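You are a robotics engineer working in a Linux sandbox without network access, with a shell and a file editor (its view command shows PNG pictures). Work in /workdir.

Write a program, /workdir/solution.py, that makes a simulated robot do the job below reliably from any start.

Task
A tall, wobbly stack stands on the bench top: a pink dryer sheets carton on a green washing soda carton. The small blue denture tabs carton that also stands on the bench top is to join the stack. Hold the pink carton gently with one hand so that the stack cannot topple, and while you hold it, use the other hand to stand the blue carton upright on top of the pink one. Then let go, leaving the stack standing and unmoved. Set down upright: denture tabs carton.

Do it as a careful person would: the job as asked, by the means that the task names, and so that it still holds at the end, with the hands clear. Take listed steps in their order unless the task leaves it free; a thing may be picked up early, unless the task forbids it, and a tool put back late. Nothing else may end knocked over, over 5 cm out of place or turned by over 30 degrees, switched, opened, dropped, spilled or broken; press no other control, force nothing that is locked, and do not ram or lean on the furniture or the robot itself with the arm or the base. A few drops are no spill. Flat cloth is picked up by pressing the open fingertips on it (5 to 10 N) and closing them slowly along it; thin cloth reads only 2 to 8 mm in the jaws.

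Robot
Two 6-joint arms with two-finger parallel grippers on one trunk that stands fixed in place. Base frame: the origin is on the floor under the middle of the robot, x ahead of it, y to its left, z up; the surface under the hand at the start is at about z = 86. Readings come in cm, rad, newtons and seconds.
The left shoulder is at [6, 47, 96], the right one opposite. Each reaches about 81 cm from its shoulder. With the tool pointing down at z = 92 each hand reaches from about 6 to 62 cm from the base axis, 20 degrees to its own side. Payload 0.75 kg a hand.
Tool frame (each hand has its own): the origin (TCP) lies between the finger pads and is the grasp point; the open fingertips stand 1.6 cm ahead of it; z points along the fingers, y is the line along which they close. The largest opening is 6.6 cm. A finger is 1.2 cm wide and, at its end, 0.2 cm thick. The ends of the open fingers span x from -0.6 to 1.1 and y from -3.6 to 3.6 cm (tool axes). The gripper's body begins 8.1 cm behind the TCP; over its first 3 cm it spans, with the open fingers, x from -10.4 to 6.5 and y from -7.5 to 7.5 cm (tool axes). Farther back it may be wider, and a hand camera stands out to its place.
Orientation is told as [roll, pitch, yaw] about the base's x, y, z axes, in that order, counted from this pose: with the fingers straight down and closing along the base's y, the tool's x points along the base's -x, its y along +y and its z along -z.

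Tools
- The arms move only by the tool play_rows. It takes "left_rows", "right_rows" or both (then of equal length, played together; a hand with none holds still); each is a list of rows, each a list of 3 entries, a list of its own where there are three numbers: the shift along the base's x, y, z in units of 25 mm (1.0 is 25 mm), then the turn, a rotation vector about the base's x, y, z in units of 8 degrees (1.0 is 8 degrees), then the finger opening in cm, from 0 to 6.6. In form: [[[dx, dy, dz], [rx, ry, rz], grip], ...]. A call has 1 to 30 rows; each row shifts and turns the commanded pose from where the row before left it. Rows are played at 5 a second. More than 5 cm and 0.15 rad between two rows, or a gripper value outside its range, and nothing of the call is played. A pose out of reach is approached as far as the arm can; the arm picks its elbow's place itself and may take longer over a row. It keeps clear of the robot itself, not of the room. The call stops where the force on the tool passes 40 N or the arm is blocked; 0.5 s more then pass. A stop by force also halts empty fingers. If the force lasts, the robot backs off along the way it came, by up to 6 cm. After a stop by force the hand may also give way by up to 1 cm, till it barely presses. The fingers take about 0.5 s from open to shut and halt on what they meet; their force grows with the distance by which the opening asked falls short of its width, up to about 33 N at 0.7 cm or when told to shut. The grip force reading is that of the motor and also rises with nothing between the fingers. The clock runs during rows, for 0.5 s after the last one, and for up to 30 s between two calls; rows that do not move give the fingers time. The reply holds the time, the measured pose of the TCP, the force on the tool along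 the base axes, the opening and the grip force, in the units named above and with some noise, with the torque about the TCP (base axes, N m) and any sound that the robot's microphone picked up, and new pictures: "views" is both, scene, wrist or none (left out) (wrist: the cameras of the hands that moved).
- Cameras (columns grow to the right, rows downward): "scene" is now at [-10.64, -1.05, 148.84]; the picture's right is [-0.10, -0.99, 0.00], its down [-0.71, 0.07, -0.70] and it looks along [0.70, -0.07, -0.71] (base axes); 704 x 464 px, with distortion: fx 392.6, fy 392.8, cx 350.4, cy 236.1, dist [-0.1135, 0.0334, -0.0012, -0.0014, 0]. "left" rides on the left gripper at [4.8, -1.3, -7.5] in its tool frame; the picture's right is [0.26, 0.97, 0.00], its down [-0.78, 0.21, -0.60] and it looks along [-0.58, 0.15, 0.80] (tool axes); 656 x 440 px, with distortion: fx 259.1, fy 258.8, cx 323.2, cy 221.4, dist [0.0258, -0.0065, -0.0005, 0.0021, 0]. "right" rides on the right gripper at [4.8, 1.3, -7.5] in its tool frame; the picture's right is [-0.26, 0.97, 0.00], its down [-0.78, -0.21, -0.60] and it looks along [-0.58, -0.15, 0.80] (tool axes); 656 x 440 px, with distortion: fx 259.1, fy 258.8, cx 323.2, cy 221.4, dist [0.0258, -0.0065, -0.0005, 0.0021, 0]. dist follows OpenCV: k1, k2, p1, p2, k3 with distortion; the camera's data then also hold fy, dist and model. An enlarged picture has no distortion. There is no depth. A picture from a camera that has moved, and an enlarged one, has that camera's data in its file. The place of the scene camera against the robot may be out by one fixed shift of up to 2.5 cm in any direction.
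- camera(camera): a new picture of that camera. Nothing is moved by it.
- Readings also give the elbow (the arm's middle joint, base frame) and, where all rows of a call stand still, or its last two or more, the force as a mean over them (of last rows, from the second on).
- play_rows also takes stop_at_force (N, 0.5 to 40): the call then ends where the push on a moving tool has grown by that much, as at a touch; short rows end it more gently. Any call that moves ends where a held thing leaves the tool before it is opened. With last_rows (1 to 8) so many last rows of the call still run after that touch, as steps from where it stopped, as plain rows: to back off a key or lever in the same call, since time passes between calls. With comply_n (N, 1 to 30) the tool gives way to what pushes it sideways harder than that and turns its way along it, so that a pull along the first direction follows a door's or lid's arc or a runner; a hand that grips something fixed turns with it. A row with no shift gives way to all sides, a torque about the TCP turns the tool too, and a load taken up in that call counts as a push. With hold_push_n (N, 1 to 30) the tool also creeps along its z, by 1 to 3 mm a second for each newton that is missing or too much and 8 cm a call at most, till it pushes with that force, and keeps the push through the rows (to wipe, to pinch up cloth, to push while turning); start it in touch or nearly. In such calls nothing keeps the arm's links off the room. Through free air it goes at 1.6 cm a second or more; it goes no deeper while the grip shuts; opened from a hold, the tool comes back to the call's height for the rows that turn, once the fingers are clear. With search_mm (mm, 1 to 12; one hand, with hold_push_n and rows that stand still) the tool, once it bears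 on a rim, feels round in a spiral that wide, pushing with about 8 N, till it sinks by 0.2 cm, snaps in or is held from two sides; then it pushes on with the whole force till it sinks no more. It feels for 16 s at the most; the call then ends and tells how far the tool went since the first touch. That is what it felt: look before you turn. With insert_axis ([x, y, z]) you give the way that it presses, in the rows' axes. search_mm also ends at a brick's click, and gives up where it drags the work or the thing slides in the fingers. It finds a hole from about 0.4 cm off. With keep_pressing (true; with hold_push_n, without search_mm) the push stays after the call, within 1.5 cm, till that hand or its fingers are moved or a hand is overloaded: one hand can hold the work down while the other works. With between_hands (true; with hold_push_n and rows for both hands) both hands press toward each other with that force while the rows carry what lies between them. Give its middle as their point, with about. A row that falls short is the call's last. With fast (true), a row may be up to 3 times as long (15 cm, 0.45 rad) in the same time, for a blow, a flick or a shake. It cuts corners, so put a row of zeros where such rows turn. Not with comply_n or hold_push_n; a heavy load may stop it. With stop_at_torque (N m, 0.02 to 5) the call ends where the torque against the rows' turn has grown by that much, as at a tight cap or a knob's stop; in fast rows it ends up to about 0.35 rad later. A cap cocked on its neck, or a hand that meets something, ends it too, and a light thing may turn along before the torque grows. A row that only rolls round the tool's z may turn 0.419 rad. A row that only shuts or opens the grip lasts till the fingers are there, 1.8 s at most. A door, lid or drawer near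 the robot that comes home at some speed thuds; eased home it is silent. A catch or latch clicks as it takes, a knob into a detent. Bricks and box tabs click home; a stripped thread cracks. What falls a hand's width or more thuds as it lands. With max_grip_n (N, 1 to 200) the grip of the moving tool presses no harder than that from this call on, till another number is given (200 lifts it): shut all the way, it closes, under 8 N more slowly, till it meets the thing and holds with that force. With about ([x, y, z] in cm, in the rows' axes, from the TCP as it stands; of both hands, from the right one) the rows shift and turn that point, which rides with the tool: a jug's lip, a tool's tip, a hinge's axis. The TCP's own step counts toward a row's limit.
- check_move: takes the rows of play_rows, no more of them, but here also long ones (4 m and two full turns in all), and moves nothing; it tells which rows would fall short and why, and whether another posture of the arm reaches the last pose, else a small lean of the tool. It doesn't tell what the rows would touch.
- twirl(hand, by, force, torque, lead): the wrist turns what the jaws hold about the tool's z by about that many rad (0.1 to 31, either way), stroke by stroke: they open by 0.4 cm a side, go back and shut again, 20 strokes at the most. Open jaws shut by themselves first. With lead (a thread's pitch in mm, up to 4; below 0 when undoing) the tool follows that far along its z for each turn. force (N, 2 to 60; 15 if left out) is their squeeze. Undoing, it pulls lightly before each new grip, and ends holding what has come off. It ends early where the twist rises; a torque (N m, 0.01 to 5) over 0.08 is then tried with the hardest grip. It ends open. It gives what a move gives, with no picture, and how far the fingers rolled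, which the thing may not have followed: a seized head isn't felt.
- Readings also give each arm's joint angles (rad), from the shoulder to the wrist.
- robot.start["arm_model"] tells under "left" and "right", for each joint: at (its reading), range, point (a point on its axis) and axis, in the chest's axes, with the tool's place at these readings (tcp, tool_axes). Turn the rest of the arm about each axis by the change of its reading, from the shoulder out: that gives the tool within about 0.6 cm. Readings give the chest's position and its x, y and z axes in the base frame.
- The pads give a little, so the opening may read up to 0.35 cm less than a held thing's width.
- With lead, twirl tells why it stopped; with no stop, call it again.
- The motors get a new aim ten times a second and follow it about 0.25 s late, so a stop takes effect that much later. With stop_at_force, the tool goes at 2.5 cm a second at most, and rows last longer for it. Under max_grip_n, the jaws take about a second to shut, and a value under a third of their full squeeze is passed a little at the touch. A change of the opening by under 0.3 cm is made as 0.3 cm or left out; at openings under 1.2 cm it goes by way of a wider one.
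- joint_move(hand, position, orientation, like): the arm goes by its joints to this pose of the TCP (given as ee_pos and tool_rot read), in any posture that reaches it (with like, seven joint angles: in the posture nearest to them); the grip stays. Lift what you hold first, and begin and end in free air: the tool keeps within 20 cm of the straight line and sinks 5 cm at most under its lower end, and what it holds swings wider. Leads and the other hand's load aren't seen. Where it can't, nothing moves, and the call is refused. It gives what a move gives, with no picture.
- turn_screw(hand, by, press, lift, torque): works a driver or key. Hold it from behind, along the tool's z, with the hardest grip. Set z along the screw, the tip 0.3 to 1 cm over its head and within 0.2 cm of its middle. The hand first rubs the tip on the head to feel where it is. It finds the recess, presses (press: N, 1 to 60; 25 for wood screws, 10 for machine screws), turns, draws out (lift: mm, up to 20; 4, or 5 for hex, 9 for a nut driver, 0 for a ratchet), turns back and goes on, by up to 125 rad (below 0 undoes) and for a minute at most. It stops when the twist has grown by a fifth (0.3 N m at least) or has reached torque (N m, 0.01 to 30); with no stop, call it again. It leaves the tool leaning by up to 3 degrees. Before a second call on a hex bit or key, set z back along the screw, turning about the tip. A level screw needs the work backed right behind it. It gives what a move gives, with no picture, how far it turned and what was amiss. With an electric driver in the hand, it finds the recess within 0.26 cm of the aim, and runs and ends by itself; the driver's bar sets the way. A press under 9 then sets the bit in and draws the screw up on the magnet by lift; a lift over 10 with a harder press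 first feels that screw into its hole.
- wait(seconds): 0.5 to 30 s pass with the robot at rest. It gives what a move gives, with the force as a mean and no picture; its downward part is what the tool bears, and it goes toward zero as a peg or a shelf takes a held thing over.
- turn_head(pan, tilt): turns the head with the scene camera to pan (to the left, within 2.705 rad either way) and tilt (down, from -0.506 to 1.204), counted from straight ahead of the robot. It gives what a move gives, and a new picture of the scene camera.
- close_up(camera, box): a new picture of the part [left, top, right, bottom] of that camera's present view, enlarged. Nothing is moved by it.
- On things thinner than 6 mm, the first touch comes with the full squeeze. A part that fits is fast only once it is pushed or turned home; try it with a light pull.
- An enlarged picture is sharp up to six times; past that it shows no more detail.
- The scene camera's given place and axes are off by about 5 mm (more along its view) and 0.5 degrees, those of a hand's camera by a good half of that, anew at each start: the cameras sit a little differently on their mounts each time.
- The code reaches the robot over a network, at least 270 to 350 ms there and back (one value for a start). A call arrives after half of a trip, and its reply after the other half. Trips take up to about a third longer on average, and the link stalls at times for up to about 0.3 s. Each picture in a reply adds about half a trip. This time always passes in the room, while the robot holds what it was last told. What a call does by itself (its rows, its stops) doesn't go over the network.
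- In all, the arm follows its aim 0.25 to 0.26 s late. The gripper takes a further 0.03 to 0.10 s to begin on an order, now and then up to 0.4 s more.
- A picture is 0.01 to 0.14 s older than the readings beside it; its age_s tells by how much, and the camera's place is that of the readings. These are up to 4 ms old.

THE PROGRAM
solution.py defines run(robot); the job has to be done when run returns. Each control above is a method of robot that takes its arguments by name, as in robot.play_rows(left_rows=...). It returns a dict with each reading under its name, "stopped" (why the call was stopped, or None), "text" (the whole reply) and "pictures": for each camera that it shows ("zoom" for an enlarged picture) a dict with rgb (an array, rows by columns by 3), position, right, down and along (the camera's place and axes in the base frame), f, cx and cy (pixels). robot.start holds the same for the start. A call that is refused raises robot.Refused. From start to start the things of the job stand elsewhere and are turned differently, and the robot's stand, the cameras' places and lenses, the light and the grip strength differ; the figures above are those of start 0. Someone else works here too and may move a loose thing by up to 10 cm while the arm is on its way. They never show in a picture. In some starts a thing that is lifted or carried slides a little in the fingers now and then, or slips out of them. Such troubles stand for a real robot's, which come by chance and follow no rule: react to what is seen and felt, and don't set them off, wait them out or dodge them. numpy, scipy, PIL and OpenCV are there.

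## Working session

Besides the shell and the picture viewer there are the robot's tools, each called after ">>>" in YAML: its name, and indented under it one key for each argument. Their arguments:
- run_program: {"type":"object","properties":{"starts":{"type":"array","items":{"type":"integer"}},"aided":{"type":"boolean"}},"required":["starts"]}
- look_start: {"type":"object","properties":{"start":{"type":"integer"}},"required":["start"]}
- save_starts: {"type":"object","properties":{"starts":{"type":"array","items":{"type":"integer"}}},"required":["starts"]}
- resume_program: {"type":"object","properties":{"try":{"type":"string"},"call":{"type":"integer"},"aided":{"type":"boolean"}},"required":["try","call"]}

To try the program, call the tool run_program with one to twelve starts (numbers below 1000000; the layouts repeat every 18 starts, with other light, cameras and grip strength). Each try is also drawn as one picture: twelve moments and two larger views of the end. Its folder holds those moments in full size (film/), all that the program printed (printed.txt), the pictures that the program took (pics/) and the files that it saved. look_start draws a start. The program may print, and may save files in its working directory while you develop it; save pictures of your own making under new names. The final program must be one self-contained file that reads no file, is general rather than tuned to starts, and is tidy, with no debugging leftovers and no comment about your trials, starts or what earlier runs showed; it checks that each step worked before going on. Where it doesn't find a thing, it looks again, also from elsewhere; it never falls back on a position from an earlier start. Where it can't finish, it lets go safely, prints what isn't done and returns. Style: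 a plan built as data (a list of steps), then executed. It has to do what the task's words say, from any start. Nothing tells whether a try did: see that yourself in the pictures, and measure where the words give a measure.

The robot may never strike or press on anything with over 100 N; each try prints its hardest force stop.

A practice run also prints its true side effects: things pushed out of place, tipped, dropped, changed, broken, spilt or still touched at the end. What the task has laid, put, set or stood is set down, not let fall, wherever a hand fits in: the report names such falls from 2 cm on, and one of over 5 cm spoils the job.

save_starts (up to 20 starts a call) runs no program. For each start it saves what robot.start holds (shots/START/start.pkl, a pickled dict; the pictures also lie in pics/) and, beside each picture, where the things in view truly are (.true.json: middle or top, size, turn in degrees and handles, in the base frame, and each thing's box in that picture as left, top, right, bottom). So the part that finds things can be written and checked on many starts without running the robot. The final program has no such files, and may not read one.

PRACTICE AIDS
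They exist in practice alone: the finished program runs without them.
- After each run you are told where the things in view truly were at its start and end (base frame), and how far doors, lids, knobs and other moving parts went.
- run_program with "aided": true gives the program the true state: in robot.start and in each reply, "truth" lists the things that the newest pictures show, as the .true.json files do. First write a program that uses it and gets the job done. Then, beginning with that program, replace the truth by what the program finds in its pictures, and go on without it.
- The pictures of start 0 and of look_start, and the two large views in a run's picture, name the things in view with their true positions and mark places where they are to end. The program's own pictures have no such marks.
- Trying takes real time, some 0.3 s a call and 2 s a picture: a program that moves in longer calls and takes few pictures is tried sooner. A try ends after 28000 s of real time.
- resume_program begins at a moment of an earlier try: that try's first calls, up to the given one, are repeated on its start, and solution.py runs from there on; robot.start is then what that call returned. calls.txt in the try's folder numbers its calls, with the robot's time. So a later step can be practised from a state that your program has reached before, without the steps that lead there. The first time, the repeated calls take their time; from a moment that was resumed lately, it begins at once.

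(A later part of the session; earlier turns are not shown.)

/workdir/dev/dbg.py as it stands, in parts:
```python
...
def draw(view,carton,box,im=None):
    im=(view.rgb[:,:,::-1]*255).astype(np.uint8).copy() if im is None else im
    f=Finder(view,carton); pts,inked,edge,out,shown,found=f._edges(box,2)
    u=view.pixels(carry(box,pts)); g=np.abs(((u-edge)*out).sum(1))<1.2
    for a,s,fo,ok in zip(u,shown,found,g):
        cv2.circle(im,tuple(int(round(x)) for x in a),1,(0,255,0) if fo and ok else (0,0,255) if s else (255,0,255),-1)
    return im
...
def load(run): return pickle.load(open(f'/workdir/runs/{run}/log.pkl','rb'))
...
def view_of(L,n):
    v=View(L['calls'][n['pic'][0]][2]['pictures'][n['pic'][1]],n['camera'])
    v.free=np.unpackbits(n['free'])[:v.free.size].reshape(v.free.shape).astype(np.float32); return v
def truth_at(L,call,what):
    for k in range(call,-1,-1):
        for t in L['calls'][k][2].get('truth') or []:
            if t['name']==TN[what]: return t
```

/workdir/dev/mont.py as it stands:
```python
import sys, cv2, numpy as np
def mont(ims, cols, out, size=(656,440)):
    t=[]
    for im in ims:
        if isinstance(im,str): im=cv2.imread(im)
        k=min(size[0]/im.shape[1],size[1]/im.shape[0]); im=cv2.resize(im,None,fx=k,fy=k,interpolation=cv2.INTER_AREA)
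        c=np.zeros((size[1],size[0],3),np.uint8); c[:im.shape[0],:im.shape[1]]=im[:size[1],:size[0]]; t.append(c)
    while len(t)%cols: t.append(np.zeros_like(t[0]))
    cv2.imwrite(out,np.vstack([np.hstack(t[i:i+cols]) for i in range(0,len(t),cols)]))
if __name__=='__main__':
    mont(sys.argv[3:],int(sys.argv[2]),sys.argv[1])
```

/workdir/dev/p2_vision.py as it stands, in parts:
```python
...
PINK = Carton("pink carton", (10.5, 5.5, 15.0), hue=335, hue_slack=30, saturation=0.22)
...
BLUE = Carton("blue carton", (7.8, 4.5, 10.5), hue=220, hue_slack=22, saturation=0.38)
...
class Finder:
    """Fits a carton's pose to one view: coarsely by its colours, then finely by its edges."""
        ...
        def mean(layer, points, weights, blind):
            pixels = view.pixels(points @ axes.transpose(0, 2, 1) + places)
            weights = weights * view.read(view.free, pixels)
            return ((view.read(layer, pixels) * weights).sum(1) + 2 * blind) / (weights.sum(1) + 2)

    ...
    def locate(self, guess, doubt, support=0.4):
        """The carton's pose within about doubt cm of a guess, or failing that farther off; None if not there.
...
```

View /workdir/v/a.png

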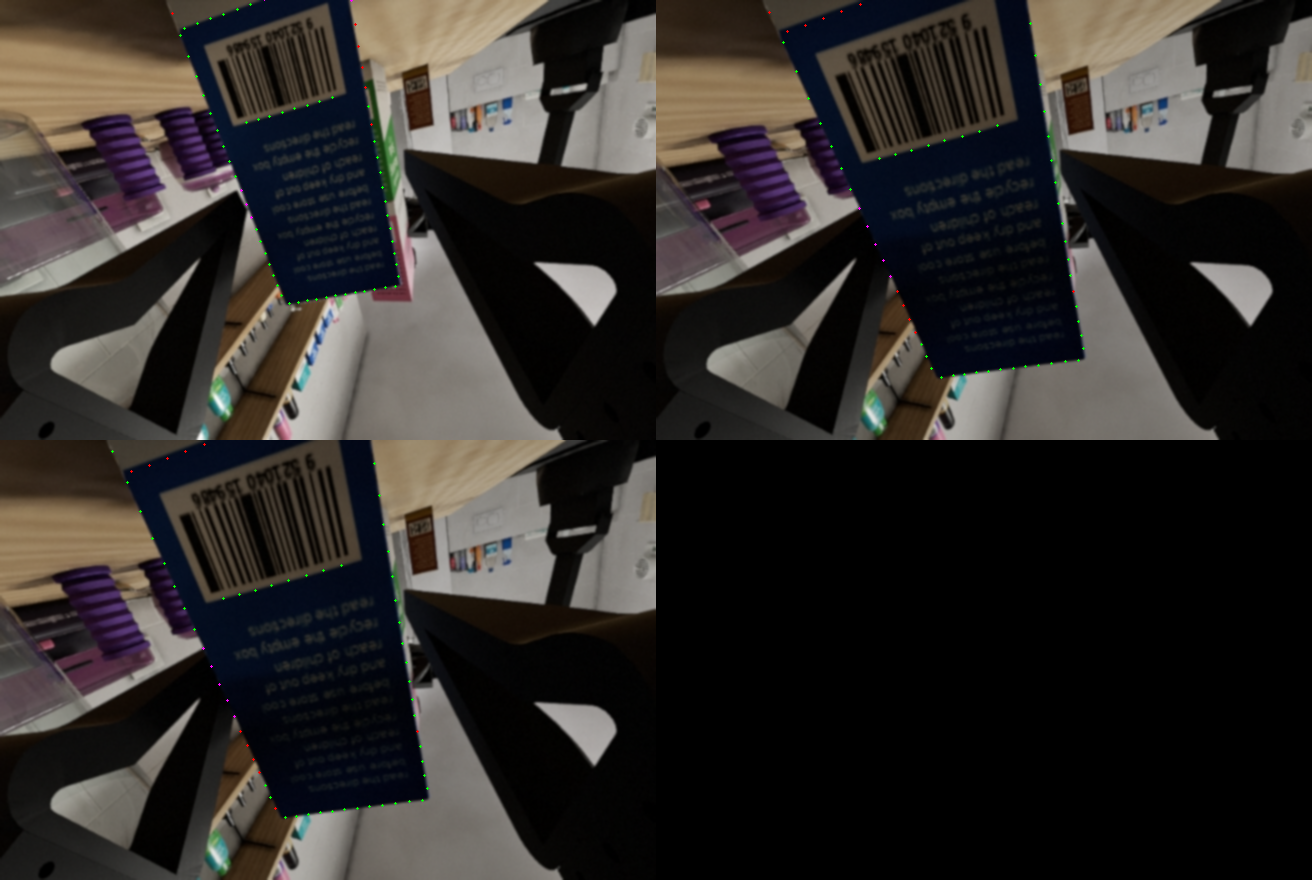

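```bash
cd /workdir/dev; cat > t46.py <<'E'
from dbg import *
from multiprocessing import Pool
runs=[d.split('/')[-2] for d in sorted(glob.glob('/workdir/runs/02[12]*/log.txt')+glob.glob('/workdir/runs/013*/log.txt'))]
def one(run):
    L=load(run); N=L['notes']; out=[]
    for a,b in zip(N,N[1:]):
        if a['what']=='blue carton' and b['what']=='pink carton' and a['pic']==b['pic'] and a['pic'][1]=='zoom':
            tb=truth_at(L,a['pic'][0],a['what'])
            if 121<tb['centre'][2]<121.5:
                v=view_of(L,a); B=Finder(v,BLUE).locate(a['guess'],a['doubt'],0.3); P=Finder(v,PINK).locate(b['guess'],0.4)
                dz=B[2,3]-P[2,3]-12.75
                out.append((dz,run,a['pic'][0],len(L['calls']),draw(v,PINK,P,draw(v,BLUE,B))[:,150:550]))
    return out
with Pool(2) as p: A=sorted(sum(p.map(one,runs),[]),key=lambda r:-abs(r[0]))
print([(round(r[0],2),)+r[1:4] for r in A[:6]],np.mean([r[0] for r in A]))
cv2.imwrite('../v/a.png',np.hstack([r[4] for r in A[:3]]))
E
python3 t46.py
```

```text
[(np.float64(0.82), '013_start39', 59, 60), (np.float64(0.76), '013_start39', 49, 60), (np.float64(0.74), '013_start39', 44, 60), (np.float64(0.63), '021_start44', 82, 83), (np.float64(0.58), '021_start44', 67, 83), (np.float64(0.56), '021_start44', 72, 83)] 0.14872823140881822
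```

View /workdir/v/a.png

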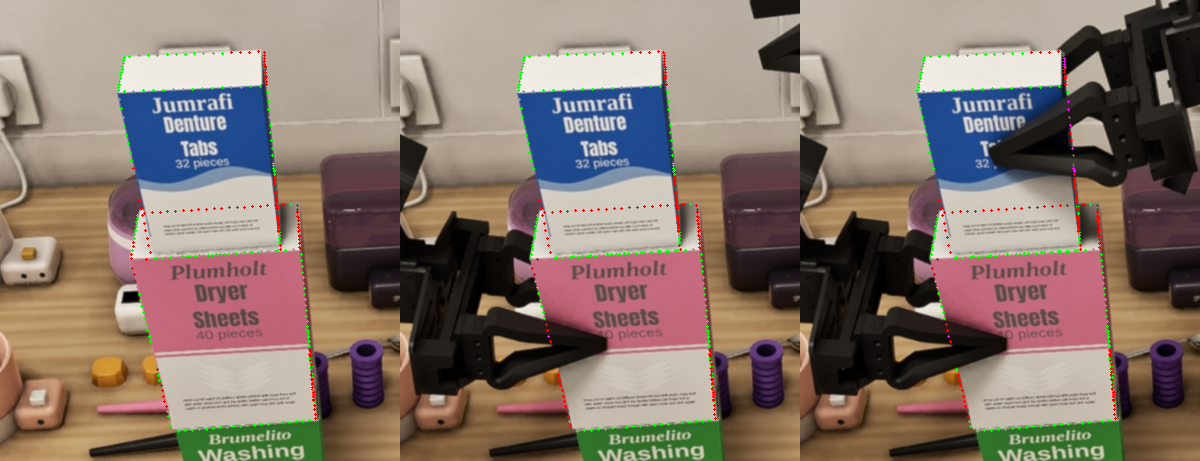

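```bash
cd /workdir/dev; ls; wc -l p*.py
```

```text
build.py
dbg.py
ex1.py
ex2.py
ex3.py
fing.py
fing2.py
footer.py
kin.py
mont.py
old2
old3
old4
p1_base.py
p2_vision.py
p3_arm.py
p4_plan.py
p5_job.py
summ.py
t1.py
t10.py
t11.py
t12.py
t13.py
t14.py
t15.py
t16.py
t17.py
t18.py
t19.py
t2.py
t20.py
t21.py
t22.py
t23.py
t24.py
t25.py
t26.py
t27.py
t28.py
t29.py
t3.py
t30.py
t31.py
t32.py
t33.pkl
t33.py
t34.py
t35.py
t36.py
t37.py
t4.py
t40.py
t41.py
t42.py
t43.py
t44.py
t45.py
t46.py
t5.py
t6.py
t7.py
t8.py
t9.py
x1.py
x2.py
x3.py
x4.py
x5.py
x6.py
   95 p1_base.py
  409 p2_vision.py
  243 p3_arm.py
  258 p4_plan.py
  403 p5_job.py
 1408 total
```

```bash
cd /workdir/dev; cat p1_base.py p2_vision.py
```

```text
"""Stand the blue denture tabs carton on the stack while the other hand steadies the pink carton.

Lengths are in cm and angles in rad; poses are 4 x 4 matrices in the base frame.
"""
import copy
import itertools
from collections import namedtuple

import cv2
import numpy as np
from scipy.optimize import least_squares
from scipy.spatial.transform import Rotation

DEG = np.pi / 180
BENCH_Z = 86.0
OPEN = 6.6
UP = np.array([0.0, 0.0, 1.0])
TOOL_DOWN = np.diag([-1.0, 1.0, -1.0])


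class Trouble(Exception):
    """A step did not have its intended result."""


# ---------------------------------------------------------------- poses

def unit(v):
    return v / np.maximum(np.linalg.norm(v, axis=-1, keepdims=True), 1e-9)


def ramp(x, zero, one):
    return np.clip((x - zero) / (one - zero), 0.0, 1.0)


def wrap(angle):
    return (angle + np.pi) % (2 * np.pi) - np.pi


def turn(vector):
    return Rotation.from_rotvec(vector).as_matrix()


def turn_between(a, b):
    """The rotation vector, in base axes, that takes pose a to pose b."""
    return Rotation.from_matrix(b[:3, :3] @ a[:3, :3].T).as_rotvec()


def pose(place=(0, 0, 0), axes=np.eye(3)):
    out = np.eye(4)
    out[:3, :3], out[:3, 3] = axes, place
    return out


def inverse(a):
    return pose(-a[:3, :3].T @ a[:3, 3], a[:3, :3].T)


def carry(a, points):
    return points @ a[:3, :3].T + a[:3, 3]


def nudged(a, shift=(0, 0, 0), vector=(0, 0, 0)):
    """Pose a, shifted along the base axes and turned about its own origin."""
    return pose(a[:3, 3] + shift, turn(vector) @ a[:3, :3])


def about(point, vector):
    """A turn about a point."""
    return pose(point, turn(vector)) @ pose(-point)


def blend(a, b, share):
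    return nudged(a, (b[:3, 3] - a[:3, 3]) * share, turn_between(a, b) * share)


def standing(place, yaw):
    return pose(place, turn(UP * yaw))


def yaw_of(a):
    return np.arctan2(a[1, 0], a[0, 0])


def tilt_of(a):
    return np.arccos(np.clip(a[2, 2], -1, 1))


def apart(a, b):
    return np.linalg.norm(a[:3, 3] - b[:3, 3])


def facing(box, direction):
    """Of the two equal ways to name an upright carton's pose, the one whose x runs along direction."""
    return box if box[:3, 0] @ direction >= 0 else box @ standing((0, 0, 0), np.pi)


# ---------------------------------------------------------------- seeing cartons

INK, CARD, MIXED = 1, 0, -1


class Carton:
    """A carton's shape and print. Its x runs along the broad faces, y across them, z up.

    The narrow faces are inked but for a strip at the foot and a barcode label; the broad faces
    are inked in their upper half. The constants give these as shares of the face. The top is
    bare, the foot inked.
    """

    STRIP = 0.12
    LABEL_FOOT, LABEL_TOP, LABEL_WIDTH = 0.166, 0.364, 0.765
    BROAD_INK, BROAD_CARD = 0.54, 0.42
    ROUNDING = 0.04

    def __init__(self, name, size, hue, hue_slack, saturation):
        self.name, self.half = name, np.array(size) / 2
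        self.hue, self.hue_slack, self.saturation = hue, hue_slack, saturation
        self.spots = self._spots()
        self.rims = self._rims()

    def _print_at(self, axis, point):
        height = (point[2] / self.half[2] + 1) / 2
        if axis == 0:
            label = self.LABEL_FOOT < height < self.LABEL_TOP and abs(point[1]) < self.LABEL_WIDTH * self.half[1]
            return INK if height > self.STRIP and not label else CARD
        if axis == 1 and height > self.BROAD_CARD:
            return INK if height > self.BROAD_INK else MIXED
        return INK if axis == 2 and height < 0.5 else CARD

    def _spots(self):
        """Points spread over the faces, with their normals and what is printed there."""
        rows = []
        for axis, sign in itertools.product(range(3), (-1, 1)):
            normal = sign * np.eye(3)[axis]
            others = [k for k in range(3) if k != axis]
            grids = [np.linspace(-0.88, 0.88, int(2 * self.half[k])) for k in others]
            for shares in itertools.product(*grids):
                point = normal * self.half
                point[others] = self.half[others] * shares
                rows.append((point, normal, self._print_at(axis, point)))
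        return [np.array(column) for column in zip(*rows)]

    def _rims(self):
        """Points on each face's rounded border: tangent, way inward, own and neighbour normal and print."""
        rows, half = [], self.half - self.ROUNDING
        for axis, across in itertools.permutations(range(3), 2):
            run = 3 - axis - across
            tangent = np.eye(3)[run]
            for sign, end in itertools.product((-1, 1), repeat=2):
                normal, beyond = sign * np.eye(3)[axis], end * np.eye(3)[across]
                for share in np.linspace(-0.92, 0.92, max(12, int(4 * half[run]))):
                    point = (normal + beyond + share * tangent) * half
                    rows.append((point, tangent, -beyond, normal, beyond,
                                 self._print_at(axis, point), self._print_at(across, point)))
                    if axis == 0 and across == 2 and end < 0:
                        for height in (self.STRIP, self.LABEL_TOP)[:1 + (abs(share) < 0.9 * self.LABEL_WIDTH)]:
                            rows.append((point + UP * 2 * half[2] * height, tangent, UP, normal, normal, INK, CARD))
        return [np.array(column) for column in zip(*rows)]

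    def stances(self, foot, vectors=((0, 0, 0),)):
        """The carton's poses at rest on a level at this height, when turned from upright by these vectors."""
        return [pose(UP * (foot + np.abs(axes[2]) @ self.half), axes) for axes in turn(np.array(vectors) * DEG)]


PINK = Carton("pink carton", (10.5, 5.5, 15.0), hue=335, hue_slack=30, saturation=0.22)
GREEN = Carton("green carton", (10.5, 5.5, 15.0), hue=120, hue_slack=40, saturation=0.35)
BLUE = Carton("blue carton", (7.8, 4.5, 10.5), hue=220, hue_slack=22, saturation=0.38)
TUMBLES = ((0, 0, 0), (0, 90, 0), (0, -90, 0), (90, 0, 0), (-90, 0, 0), (180, 0, 0))

Sighting = namedtuple("Sighting", "pose support match")


def credible(seen, support=0.4):
    """Whether enough of a fitted pose's edges, and its colours, are borne out by the picture."""
    return seen.support > support and seen.match > 0.5


def merit(seen):
    """Ranks fitted poses; where the picture hardly tells them apart, an upright one wins."""
    return seen.support + seen.match + 0.1 * seen.pose[2, 2]


class View:
    """One picture, with its camera and the part of it that the fingers hide."""

    def __init__(self, picture, camera=None):
        self.rgb = cv2.GaussianBlur(np.asarray(picture["rgb"], np.float32) / 255, (0, 0), 0.8)
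        self.hsv = cv2.cvtColor(self.rgb, cv2.COLOR_RGB2HSV)
        self.size = np.array(self.rgb.shape[1::-1])
        self.focal = np.array([picture["f"], picture.get("fy", picture["f"])])
        self.centre = np.array([picture["cx"], picture["cy"]])
        self.dist = np.array(picture.get("dist", np.zeros(5)), float)
        self.camera = self.stated_camera(picture) if camera is None else camera
        self.free = np.ones(self.rgb.shape[:2], np.float32)

    @staticmethod
    def stated_camera(picture):
        axes = np.column_stack([picture["right"], picture["down"], picture["along"]])
        return pose(picture["position"], Rotation.from_matrix(axes).as_matrix())

    def pixels(self, points):
        local = (points - self.camera[:3, 3]) @ self.camera[:3, :3]
        depth = np.maximum(local[..., 2], 0.3)
        x, y = np.clip(local[..., 0] / depth, -2, 2), np.clip(local[..., 1] / depth, -2, 2)
        k1, k2, p1, p2, k3 = self.dist
        r2 = x * x + y * y
        radial = 1 + r2 * (k1 + r2 * (k2 + r2 * k3))
        bent = np.stack([x * radial + 2 * p1 * x * y + p2 * (r2 + 2 * x * x),
                         y * radial + 2 * p2 * x * y + p1 * (r2 + 2 * y * y)], -1)
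        return bent * self.focal + self.centre

    def at_height(self, pixel, z):
        """The point of the level plane z that shows at this pixel."""
        flat = ((np.array(pixel) - self.centre) / self.focal).reshape(1, 1, 2)
        ray = self.camera[:3, :3] @ np.append(cv2.undistortPoints(flat, np.eye(3), self.dist), 1)
        return self.camera[:3, 3] + ray * (z - self.camera[2, 3]) / min(ray[2], -0.05)

    @staticmethod
    def read(layer, pixels):
        """A layer's values at rows of pixels; zero outside the picture."""
        pixels = pixels.astype(np.float32)
        return cv2.remap(layer, pixels[..., 0], pixels[..., 1], cv2.INTER_LINEAR)

    def ink(self, carton):
        """How much each pixel looks like the carton's colour, from 0 to 1."""
        hue, saturation, value = cv2.split(self.hsv)
        off = np.abs((hue - carton.hue + 180) % 360 - 180)
        return (ramp(off, carton.hue_slack, 0.6 * carton.hue_slack) * ramp(value * saturation, 0.04, 0.08)
                * ramp(saturation, 0.6 * carton.saturation, 1.2 * carton.saturation))

    def card(self):
        """How much each pixel looks like bare white card, from 0 to 1."""
        return ramp(self.hsv[..., 1], 0.45, 0.05) * ramp(self.hsv[..., 2], 0.12, 0.3)

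    def edges(self, points, tangents, inward, likeness, reach):
        """Seek across projected edges for the step at which likeness falls off outward.

        Gives the edge pixels, their outward normals, and which were in view and which were found.
        """
        at = self.pixels(points)
        along = unit(self.pixels(points + 0.01 * tangents) - at)
        out = along[:, ::-1] * (1, -1)
        out *= np.where(((self.pixels(points + 0.01 * inward) - at) * out).sum(1) > 0, -1, 1)[:, None]
        steps = np.arange(-reach - 3, reach + 3.1, 0.5)
        line = at[:, None] + out[:, None] * steps[:, None]
        colour = sum(self.read(self.rgb, line + k * along[:, None]) for k in (-2, 0, 2)) / 3
        slope = np.linalg.norm(colour[:, 7:-5] - colour[:, 5:-7], axis=2)
        like, free = likeness(line), self.read(self.free, line) > 0.99
        clear = free[:, :-12] & free[:, 12:]
        score = slope * ramp(like[:, :-12] - like[:, 12:], 0.1, 0.6) * clear
        score *= 1 - 0.5 * (steps[6:-6] / reach) ** 2
        each = np.arange(len(at))
        best = score.argmax(1)
        found = score[each, best] > 0.008
        for _ in range(3):
            best = np.clip(best, 1, slope.shape[1] - 2)
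            best = best + np.argmax([slope[each, best + k] for k in (-1, 0, 1)], 0) - 1
        best = np.clip(best, 1, slope.shape[1] - 2)
        a, b, c = (slope[each, best + k] for k in (-1, 0, 1))
        offset = steps[6:-6][best] + 0.5 * np.clip(0.5 * (a - c) / np.minimum(a - 2 * b + c, -1e-6), -1, 1)
        shown = clear[:, clear.shape[1] // 2]
        return at + out * offset[:, None], out, shown, found & shown


class Finder:
    """Fits a carton's pose to one view: coarsely by its colours, then finely by its edges."""

    def __init__(self, view, carton):
        self.view, self.carton = view, carton
        self.ink, self.card = view.ink(carton), view.card()
        self.white = self.card * (0.3 + view.hsv[..., 2])

    def layers(self, box):
        """Ink with its lettering closed over, and card, both softened to suit the carton's size."""
        per_cm = self.view.focal[0] / apart(box, self.view.camera)
        side = 2 * int(np.clip(0.45 * per_cm, 1, 7)) + 1
        closed = cv2.morphologyEx(self.ink, cv2.MORPH_CLOSE, np.ones((side, side), np.uint8))
        return [cv2.GaussianBlur(layer, (0, 0), min(0.2 * per_cm, 5)) for layer in (closed, self.card)]

    def match(self, boxes, layers):
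        """For each pose, how well the colours in the picture agree with it, 1 at best."""
        view, boxes = self.view, np.array(boxes)
        axes, places = boxes[:, :3, :3], boxes[:, None, :3, 3]
        eye = (view.camera[:3, 3] - places) @ axes

        def mean(layer, points, weights, blind):
            pixels = view.pixels(points @ axes.transpose(0, 2, 1) + places)
            weights = weights * view.read(view.free, pixels)
            return ((view.read(layer, pixels) * weights).sum(1) + 2 * blind) / (weights.sum(1) + 2)

        points, normals, printed = self.carton.spots
        shown = np.maximum((unit(eye - points) * normals).sum(2), 0)
        rim, _, _, own, other, own_print, _ = (column[::2] for column in self.carton.rims)
        border = (((eye - rim) * own).sum(2) > 0) & (((eye - rim) * other).sum(2) <= 0)
        sight = unit(rim - eye)
        away = unit(own + other - sight * (sight * (own + other)).sum(2, keepdims=True))
        ink, card = layers
        return (0.75 * mean(ink, points, shown * (printed == INK), 0.3)
                + 0.25 * mean(card - ink, points, shown * (printed == CARD), 0.5)
                - 0.6 * mean(ink, rim + 0.7 * away, border * (own_print == INK), 0.2))

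    def coarse(self, guess, spread):
        """Search round a guess; spread gives the likely error of its place and its turn."""
        layers, random = self.layers(guess), np.random.default_rng(0)
        middle, scatter = np.zeros(6), np.diag(np.square(spread))
        for _ in range(6):
            trials = random.multivariate_normal(middle, scatter, 160)
            trials[0] = middle
            boxes = np.tile(guess, (len(trials), 1, 1))
            boxes[:, :3, :3] = turn(trials[:, 3:]) @ guess[:3, :3]
            boxes[:, :3, 3] += trials[:, :3]
            scores = self.match(boxes, layers) - 0.003 * np.square(trials / spread).sum(1)
            best = trials[np.argsort(-scores)[:20]]
            middle, scatter = best.mean(0), 0.75 * np.cov(best.T) + 0.25 * scatter
        return nudged(guess, middle[:3], middle[3:])

    def _edges(self, box, reach):
        points, tangents, inward, own, other, own_print, other_print = self.carton.rims
        sight = carry(inverse(box), self.view.camera[:3, 3]) - points
        two_tone = (own_print == INK) & (other_print == CARD)
        use = ((sight * own).sum(1) > 0) & (own_print != MIXED) & (((sight * other).sum(1) <= 0) | two_tone)
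        inked, axes = own_print[use] == INK, box[:3, :3].T

        def likeness(line):
            return np.where(inked[:, None], self.view.read(self.ink, line), self.view.read(self.white, line))

        return (points[use], inked) + self.view.edges(
            carry(box, points[use]), tangents[use] @ axes, inward[use] @ axes, likeness, reach)

    def fine(self, box, guess, spread):
        """Pull a pose onto the edges in the picture, held loosely to the guess."""
        probes = 1e-4 * np.eye(6)
        for reach in (12, 8, 5, 3, 2):
            points, inked, edge, out, shown, found = self._edges(box, reach)
            if found.sum() < 15:
                return Sighting(box, 0.0, 0.0)

            def gaps_at(trial):
                return ((self.view.pixels(carry(trial, points)) - edge) * out).sum(1)

            hold = np.square(0.5 * reach / spread)
            for _ in range(8):
                gaps = gaps_at(box)
                slopes = np.array([gaps_at(nudged(box, probe[:3], probe[3:])) - gaps for probe in probes]) / 1e-4
                weighted = slopes * found / (1 + (4 * gaps / reach) ** 2)
                drift = np.concatenate([box[:3, 3] - guess[:3, 3], turn_between(guess, box)])
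                step = -np.linalg.solve(weighted @ slopes.T + np.diag(hold), weighted @ gaps + hold * drift)
                box = nudged(box, step[:3], step[3:])
        near = found & (np.abs(gaps_at(box)) < 1.2)
        weights = np.where(inked, 1.0, 0.5) * shown
        return Sighting(box, (weights * near).sum() / (weights.sum() + 5), self.match([box], self.layers(box))[0])

    def fit(self, guess, spread):
        """The best of several fits, since a face seen edge-on can trap a single one."""
        spread = np.array(spread, float)
        rough = self.coarse(guess, spread)
        sight = unit(self.view.camera[:3, 3] - rough[:3, 3])
        front = rough[:3, 3] + sight * np.min(self.carton.half / np.maximum(np.abs(sight @ rough[:3, :3]), 1e-6))
        vectors = [turn_between(rough, guess)] + [UP * yaw * DEG for yaw in (0, 4, -4, 9, -9, 16, -16)]
        starts = [about(front, vector) @ rough for vector in vectors]
        near = max((self.fine(start, guess, spread) for start in [guess] + starts[:4]), key=merit)
        turned = max((self.fine(start, start, spread) for start in starts[4:]), key=merit)
        return turned if merit(turned) > merit(near) + 0.18 else near

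    def locate(self, guess, doubt, support=0.4):
        """The carton's pose within about doubt cm of a guess, or failing that farther off; None if not there.

        Clear edges make up for poor colours, as in the hand's own shadow.
        """
        for shift in (doubt, 2 * doubt + 0.3):
            seen = self.fit(guess, [shift] * 3 + [min(2.5 * shift, 8) * DEG] * 3)
            say("locate", self.carton.name, guess, seen, view=self.view, doubt=shift)  # DEV
            if seen.support > support and seen.match > 0.5 - 0.3 * ramp(seen.support, 0.5, 0.8):
                return seen.pose
        return None

    def _likeliest(self, place, stance):
        """The best match of a stance at any yaw and a little way round a place."""
        shifts = np.linspace(-3, 3, 7)
        boxes = [standing((place[0] + x, place[1] + y, 0), yaw) @ stance
                 for x in shifts for y in shifts for yaw in np.arange(12) * np.pi / 12]
        scores = self.match(boxes, self.layers(boxes[0]))
        return Sighting(boxes[scores.argmax()], 0.0, scores.max())

    def candidates(self, stances):
        """Poses fitted at each patch of the carton's colour within the arms' reach, the likeliest first."""
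        patches, rough = cv2.GaussianBlur(self.ink, (0, 0), 10), []
        for _ in range(10):
            _, peak, _, pixel = cv2.minMaxLoc(patches)
            cv2.circle(patches, pixel, 30, 0, -1)
            for stance in stances:
                place = self.view.at_height(pixel, stance[2, 3] + 0.3 * self.carton.half[2])
                if peak > 0.2 and 10 < place[0] < 70 and abs(place[1]) < 60:
                    rough.append(self._likeliest(place + unit(place - self.view.camera[:3, 3]) * (2, 2, 0), stance))
        rough = sorted(rough, key=lambda seen: -seen.match)[:3 + len(stances)]
        fits = [self.fit(seen.pose, (1.5, 1.5, 1.5, DEG, DEG, 15 * DEG)) for seen in rough if seen.match > 0.3]
        return sorted(filter(credible, fits), key=merit, reverse=True)


# ---------------------------------------------------------------- seeing the fingers

def finger_outline(opening, side):
    """A finger in its tool frame: two tip corners and the ways the edges run back from them."""
    return (np.array([0.875, side * (opening / 2 + 0.03), 1.72]), np.array([0.182, side * 0.49, -1]),
            np.array([-0.15, side * (opening / 2 + 0.01), 1.72]), np.array([-0.348, side * 0.093, -1]))


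def hide_fingers(view, hand, opening):
    for side in (-1, 1):
        near, near_way, far, far_way = finger_outline(opening, side)
        runs = np.linspace(0, 6, 7)[:, None]
        outline = np.vstack([(near + runs * near_way)[::-1], far + 1.3 * runs * far_way,
                             far + 8 * far_way + (0, 6 * side, 0)])
        corners = [np.round(view.pixels(carry(hand, outline))).astype(np.int32)]
        cv2.fillPoly(view.free, corners, 0)
        cv2.polylines(view.free, corners, True, 0, 5)


def calibrate_mount(picture, mount):
    """Correct a hand camera's pose in the tool frame by where the open fingers show. None if they don't."""
    view = View(picture, mount)
    dark = ramp(view.hsv[..., 2], 0.45, 0.1)
    rows = []
    for side in (-1, 1):
        near, near_way, far, far_way = finger_outline(OPEN, side)
        inside = (near + far) / 2 + 0.75 * (near_way + far_way)
        for start, way, shares in ((near, near_way, np.linspace(0.3, 2.5, 12)),
                                   (near, far - near, np.linspace(0.25, 0.75, 5)),
                                   (far, far_way, np.linspace(0.3, 5, 20))):
            rows += [(start + share * way, way, inside - start) for share in shares]
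    points, tangents, inward = (np.array(column) for column in zip(*rows))
    spread, error = np.array([0.25, 0.25, 0.3, 0.2 * DEG, 0.2 * DEG, 0.2 * DEG]), np.zeros(6)
    for reach in (26, 14, 8, 4, 2):
        edge, out, _, found = view.edges(points, tangents, inward, lambda line: view.read(dark, line), reach)

        def misses(trial):
            view.camera = nudged(mount, trial[:3], trial[3:])
            return np.concatenate([((view.pixels(points) - edge) * out).sum(1) * found, 0.5 * trial / spread])

        error = least_squares(misses, error, x_scale=spread, loss="soft_l1", f_scale=reach / 6).x
        near = found & (np.abs(misses(error)[:len(points)]) < 1)
    return view.camera if min(half.mean() for half in np.split(near, 2)) > 0.6 else None


# ---------------------------------------------------------------- the head camera

class Head:
    """The head camera. The known height of the stack corrects the camera's stated height."""

    GAZES = ((-0.1, 0.78), (-0.6, 0.8), (0.45, 0.8), (-0.1, 1.1))

    def __init__(self, robot):
        self.robot, self.lift = robot, 0.0
        self.wide = self._view(robot.start["pictures"]["scene"])

    def _view(self, picture):
        return View(picture, nudged(View.stated_camera(picture), UP * self.lift))

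    def raise_by(self, rise):
        self.lift += rise
        self.wide.camera = nudged(self.wide.camera, UP * rise)

    def gaze(self, pan, tilt):
        self.wide = self._view(self.robot.turn_head(pan=float(pan), tilt=float(tilt))["pictures"]["scene"])

    def toward(self, place):
        x, y, z = place - self.wide.camera[:3, 3]
        return np.arctan2(y, x), min(np.arctan2(-z, np.hypot(x, y)), 1.2)

    def close_up(self, *things):
        """An enlarged view of some (carton, pose) pairs, with the black grippers masked out."""
        signs = np.array(list(itertools.product((-1, 1), repeat=3)))
        corners = np.vstack([carry(box, signs * (carton.half + 1.5)) for carton, box in things])
        pixels = self.wide.pixels(corners)
        if np.any(pixels < -10) or np.any(pixels > self.wide.size + 10):
            self.gaze(*self.toward(corners.mean(0)))
            pixels = self.wide.pixels(corners)
        size = self.wide.size * np.clip((np.ptp(pixels, axis=0) / self.wide.size).max(), 0.2, 1)
        corner = np.clip((pixels.min(0) + pixels.max(0) - size) / 2, 0, self.wide.size - size)
        box = [int(value) for value in (*corner, *(corner + size))]
        view = self._view(self.robot.close_up(camera="scene", box=box)["pictures"]["zoom"])
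        _, saturation, value = cv2.split(view.hsv)
        dark = ((value < 0.24) & (value * saturation < 0.05)).astype(np.uint8)
        view.free = 1 - cv2.erode(dark, np.ones((7, 7))).astype(np.float32)
        return view

    def at_height(self, box, z):
        """A seen pose, moved along the line of sight (which a picture tells least well) to a known height."""
        eye = self.wide.camera[:3, 3]
        return pose(eye + (box[:3, 3] - eye) * (z - eye[2]) / (box[2, 3] - eye[2]), box[:3, :3])

    def inspect(self, carton, box, shift=1.0):
        """The best fit of a carton that is expected to rest about there."""
        view = self.close_up((carton, box))
        seen = Finder(view, carton).fit(box, [shift] * 3 + [DEG, DEG, 4 * shift * DEG])
        say("inspect", carton.name, box, seen, view=view)  # DEV
        return seen

    def scan(self, carton, stances):
        """The carton's pose in the latest wide view, or None."""
        rough = Finder(self.wide, carton).candidates(stances)[:3]
        fits = [self.inspect(carton, seen.pose) for seen in rough if merit(seen) > merit(rough[0]) - 0.25]
        fits = [seen for seen in fits if credible(seen, 0.45)]
        return max(fits, key=merit).pose if fits else None
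```

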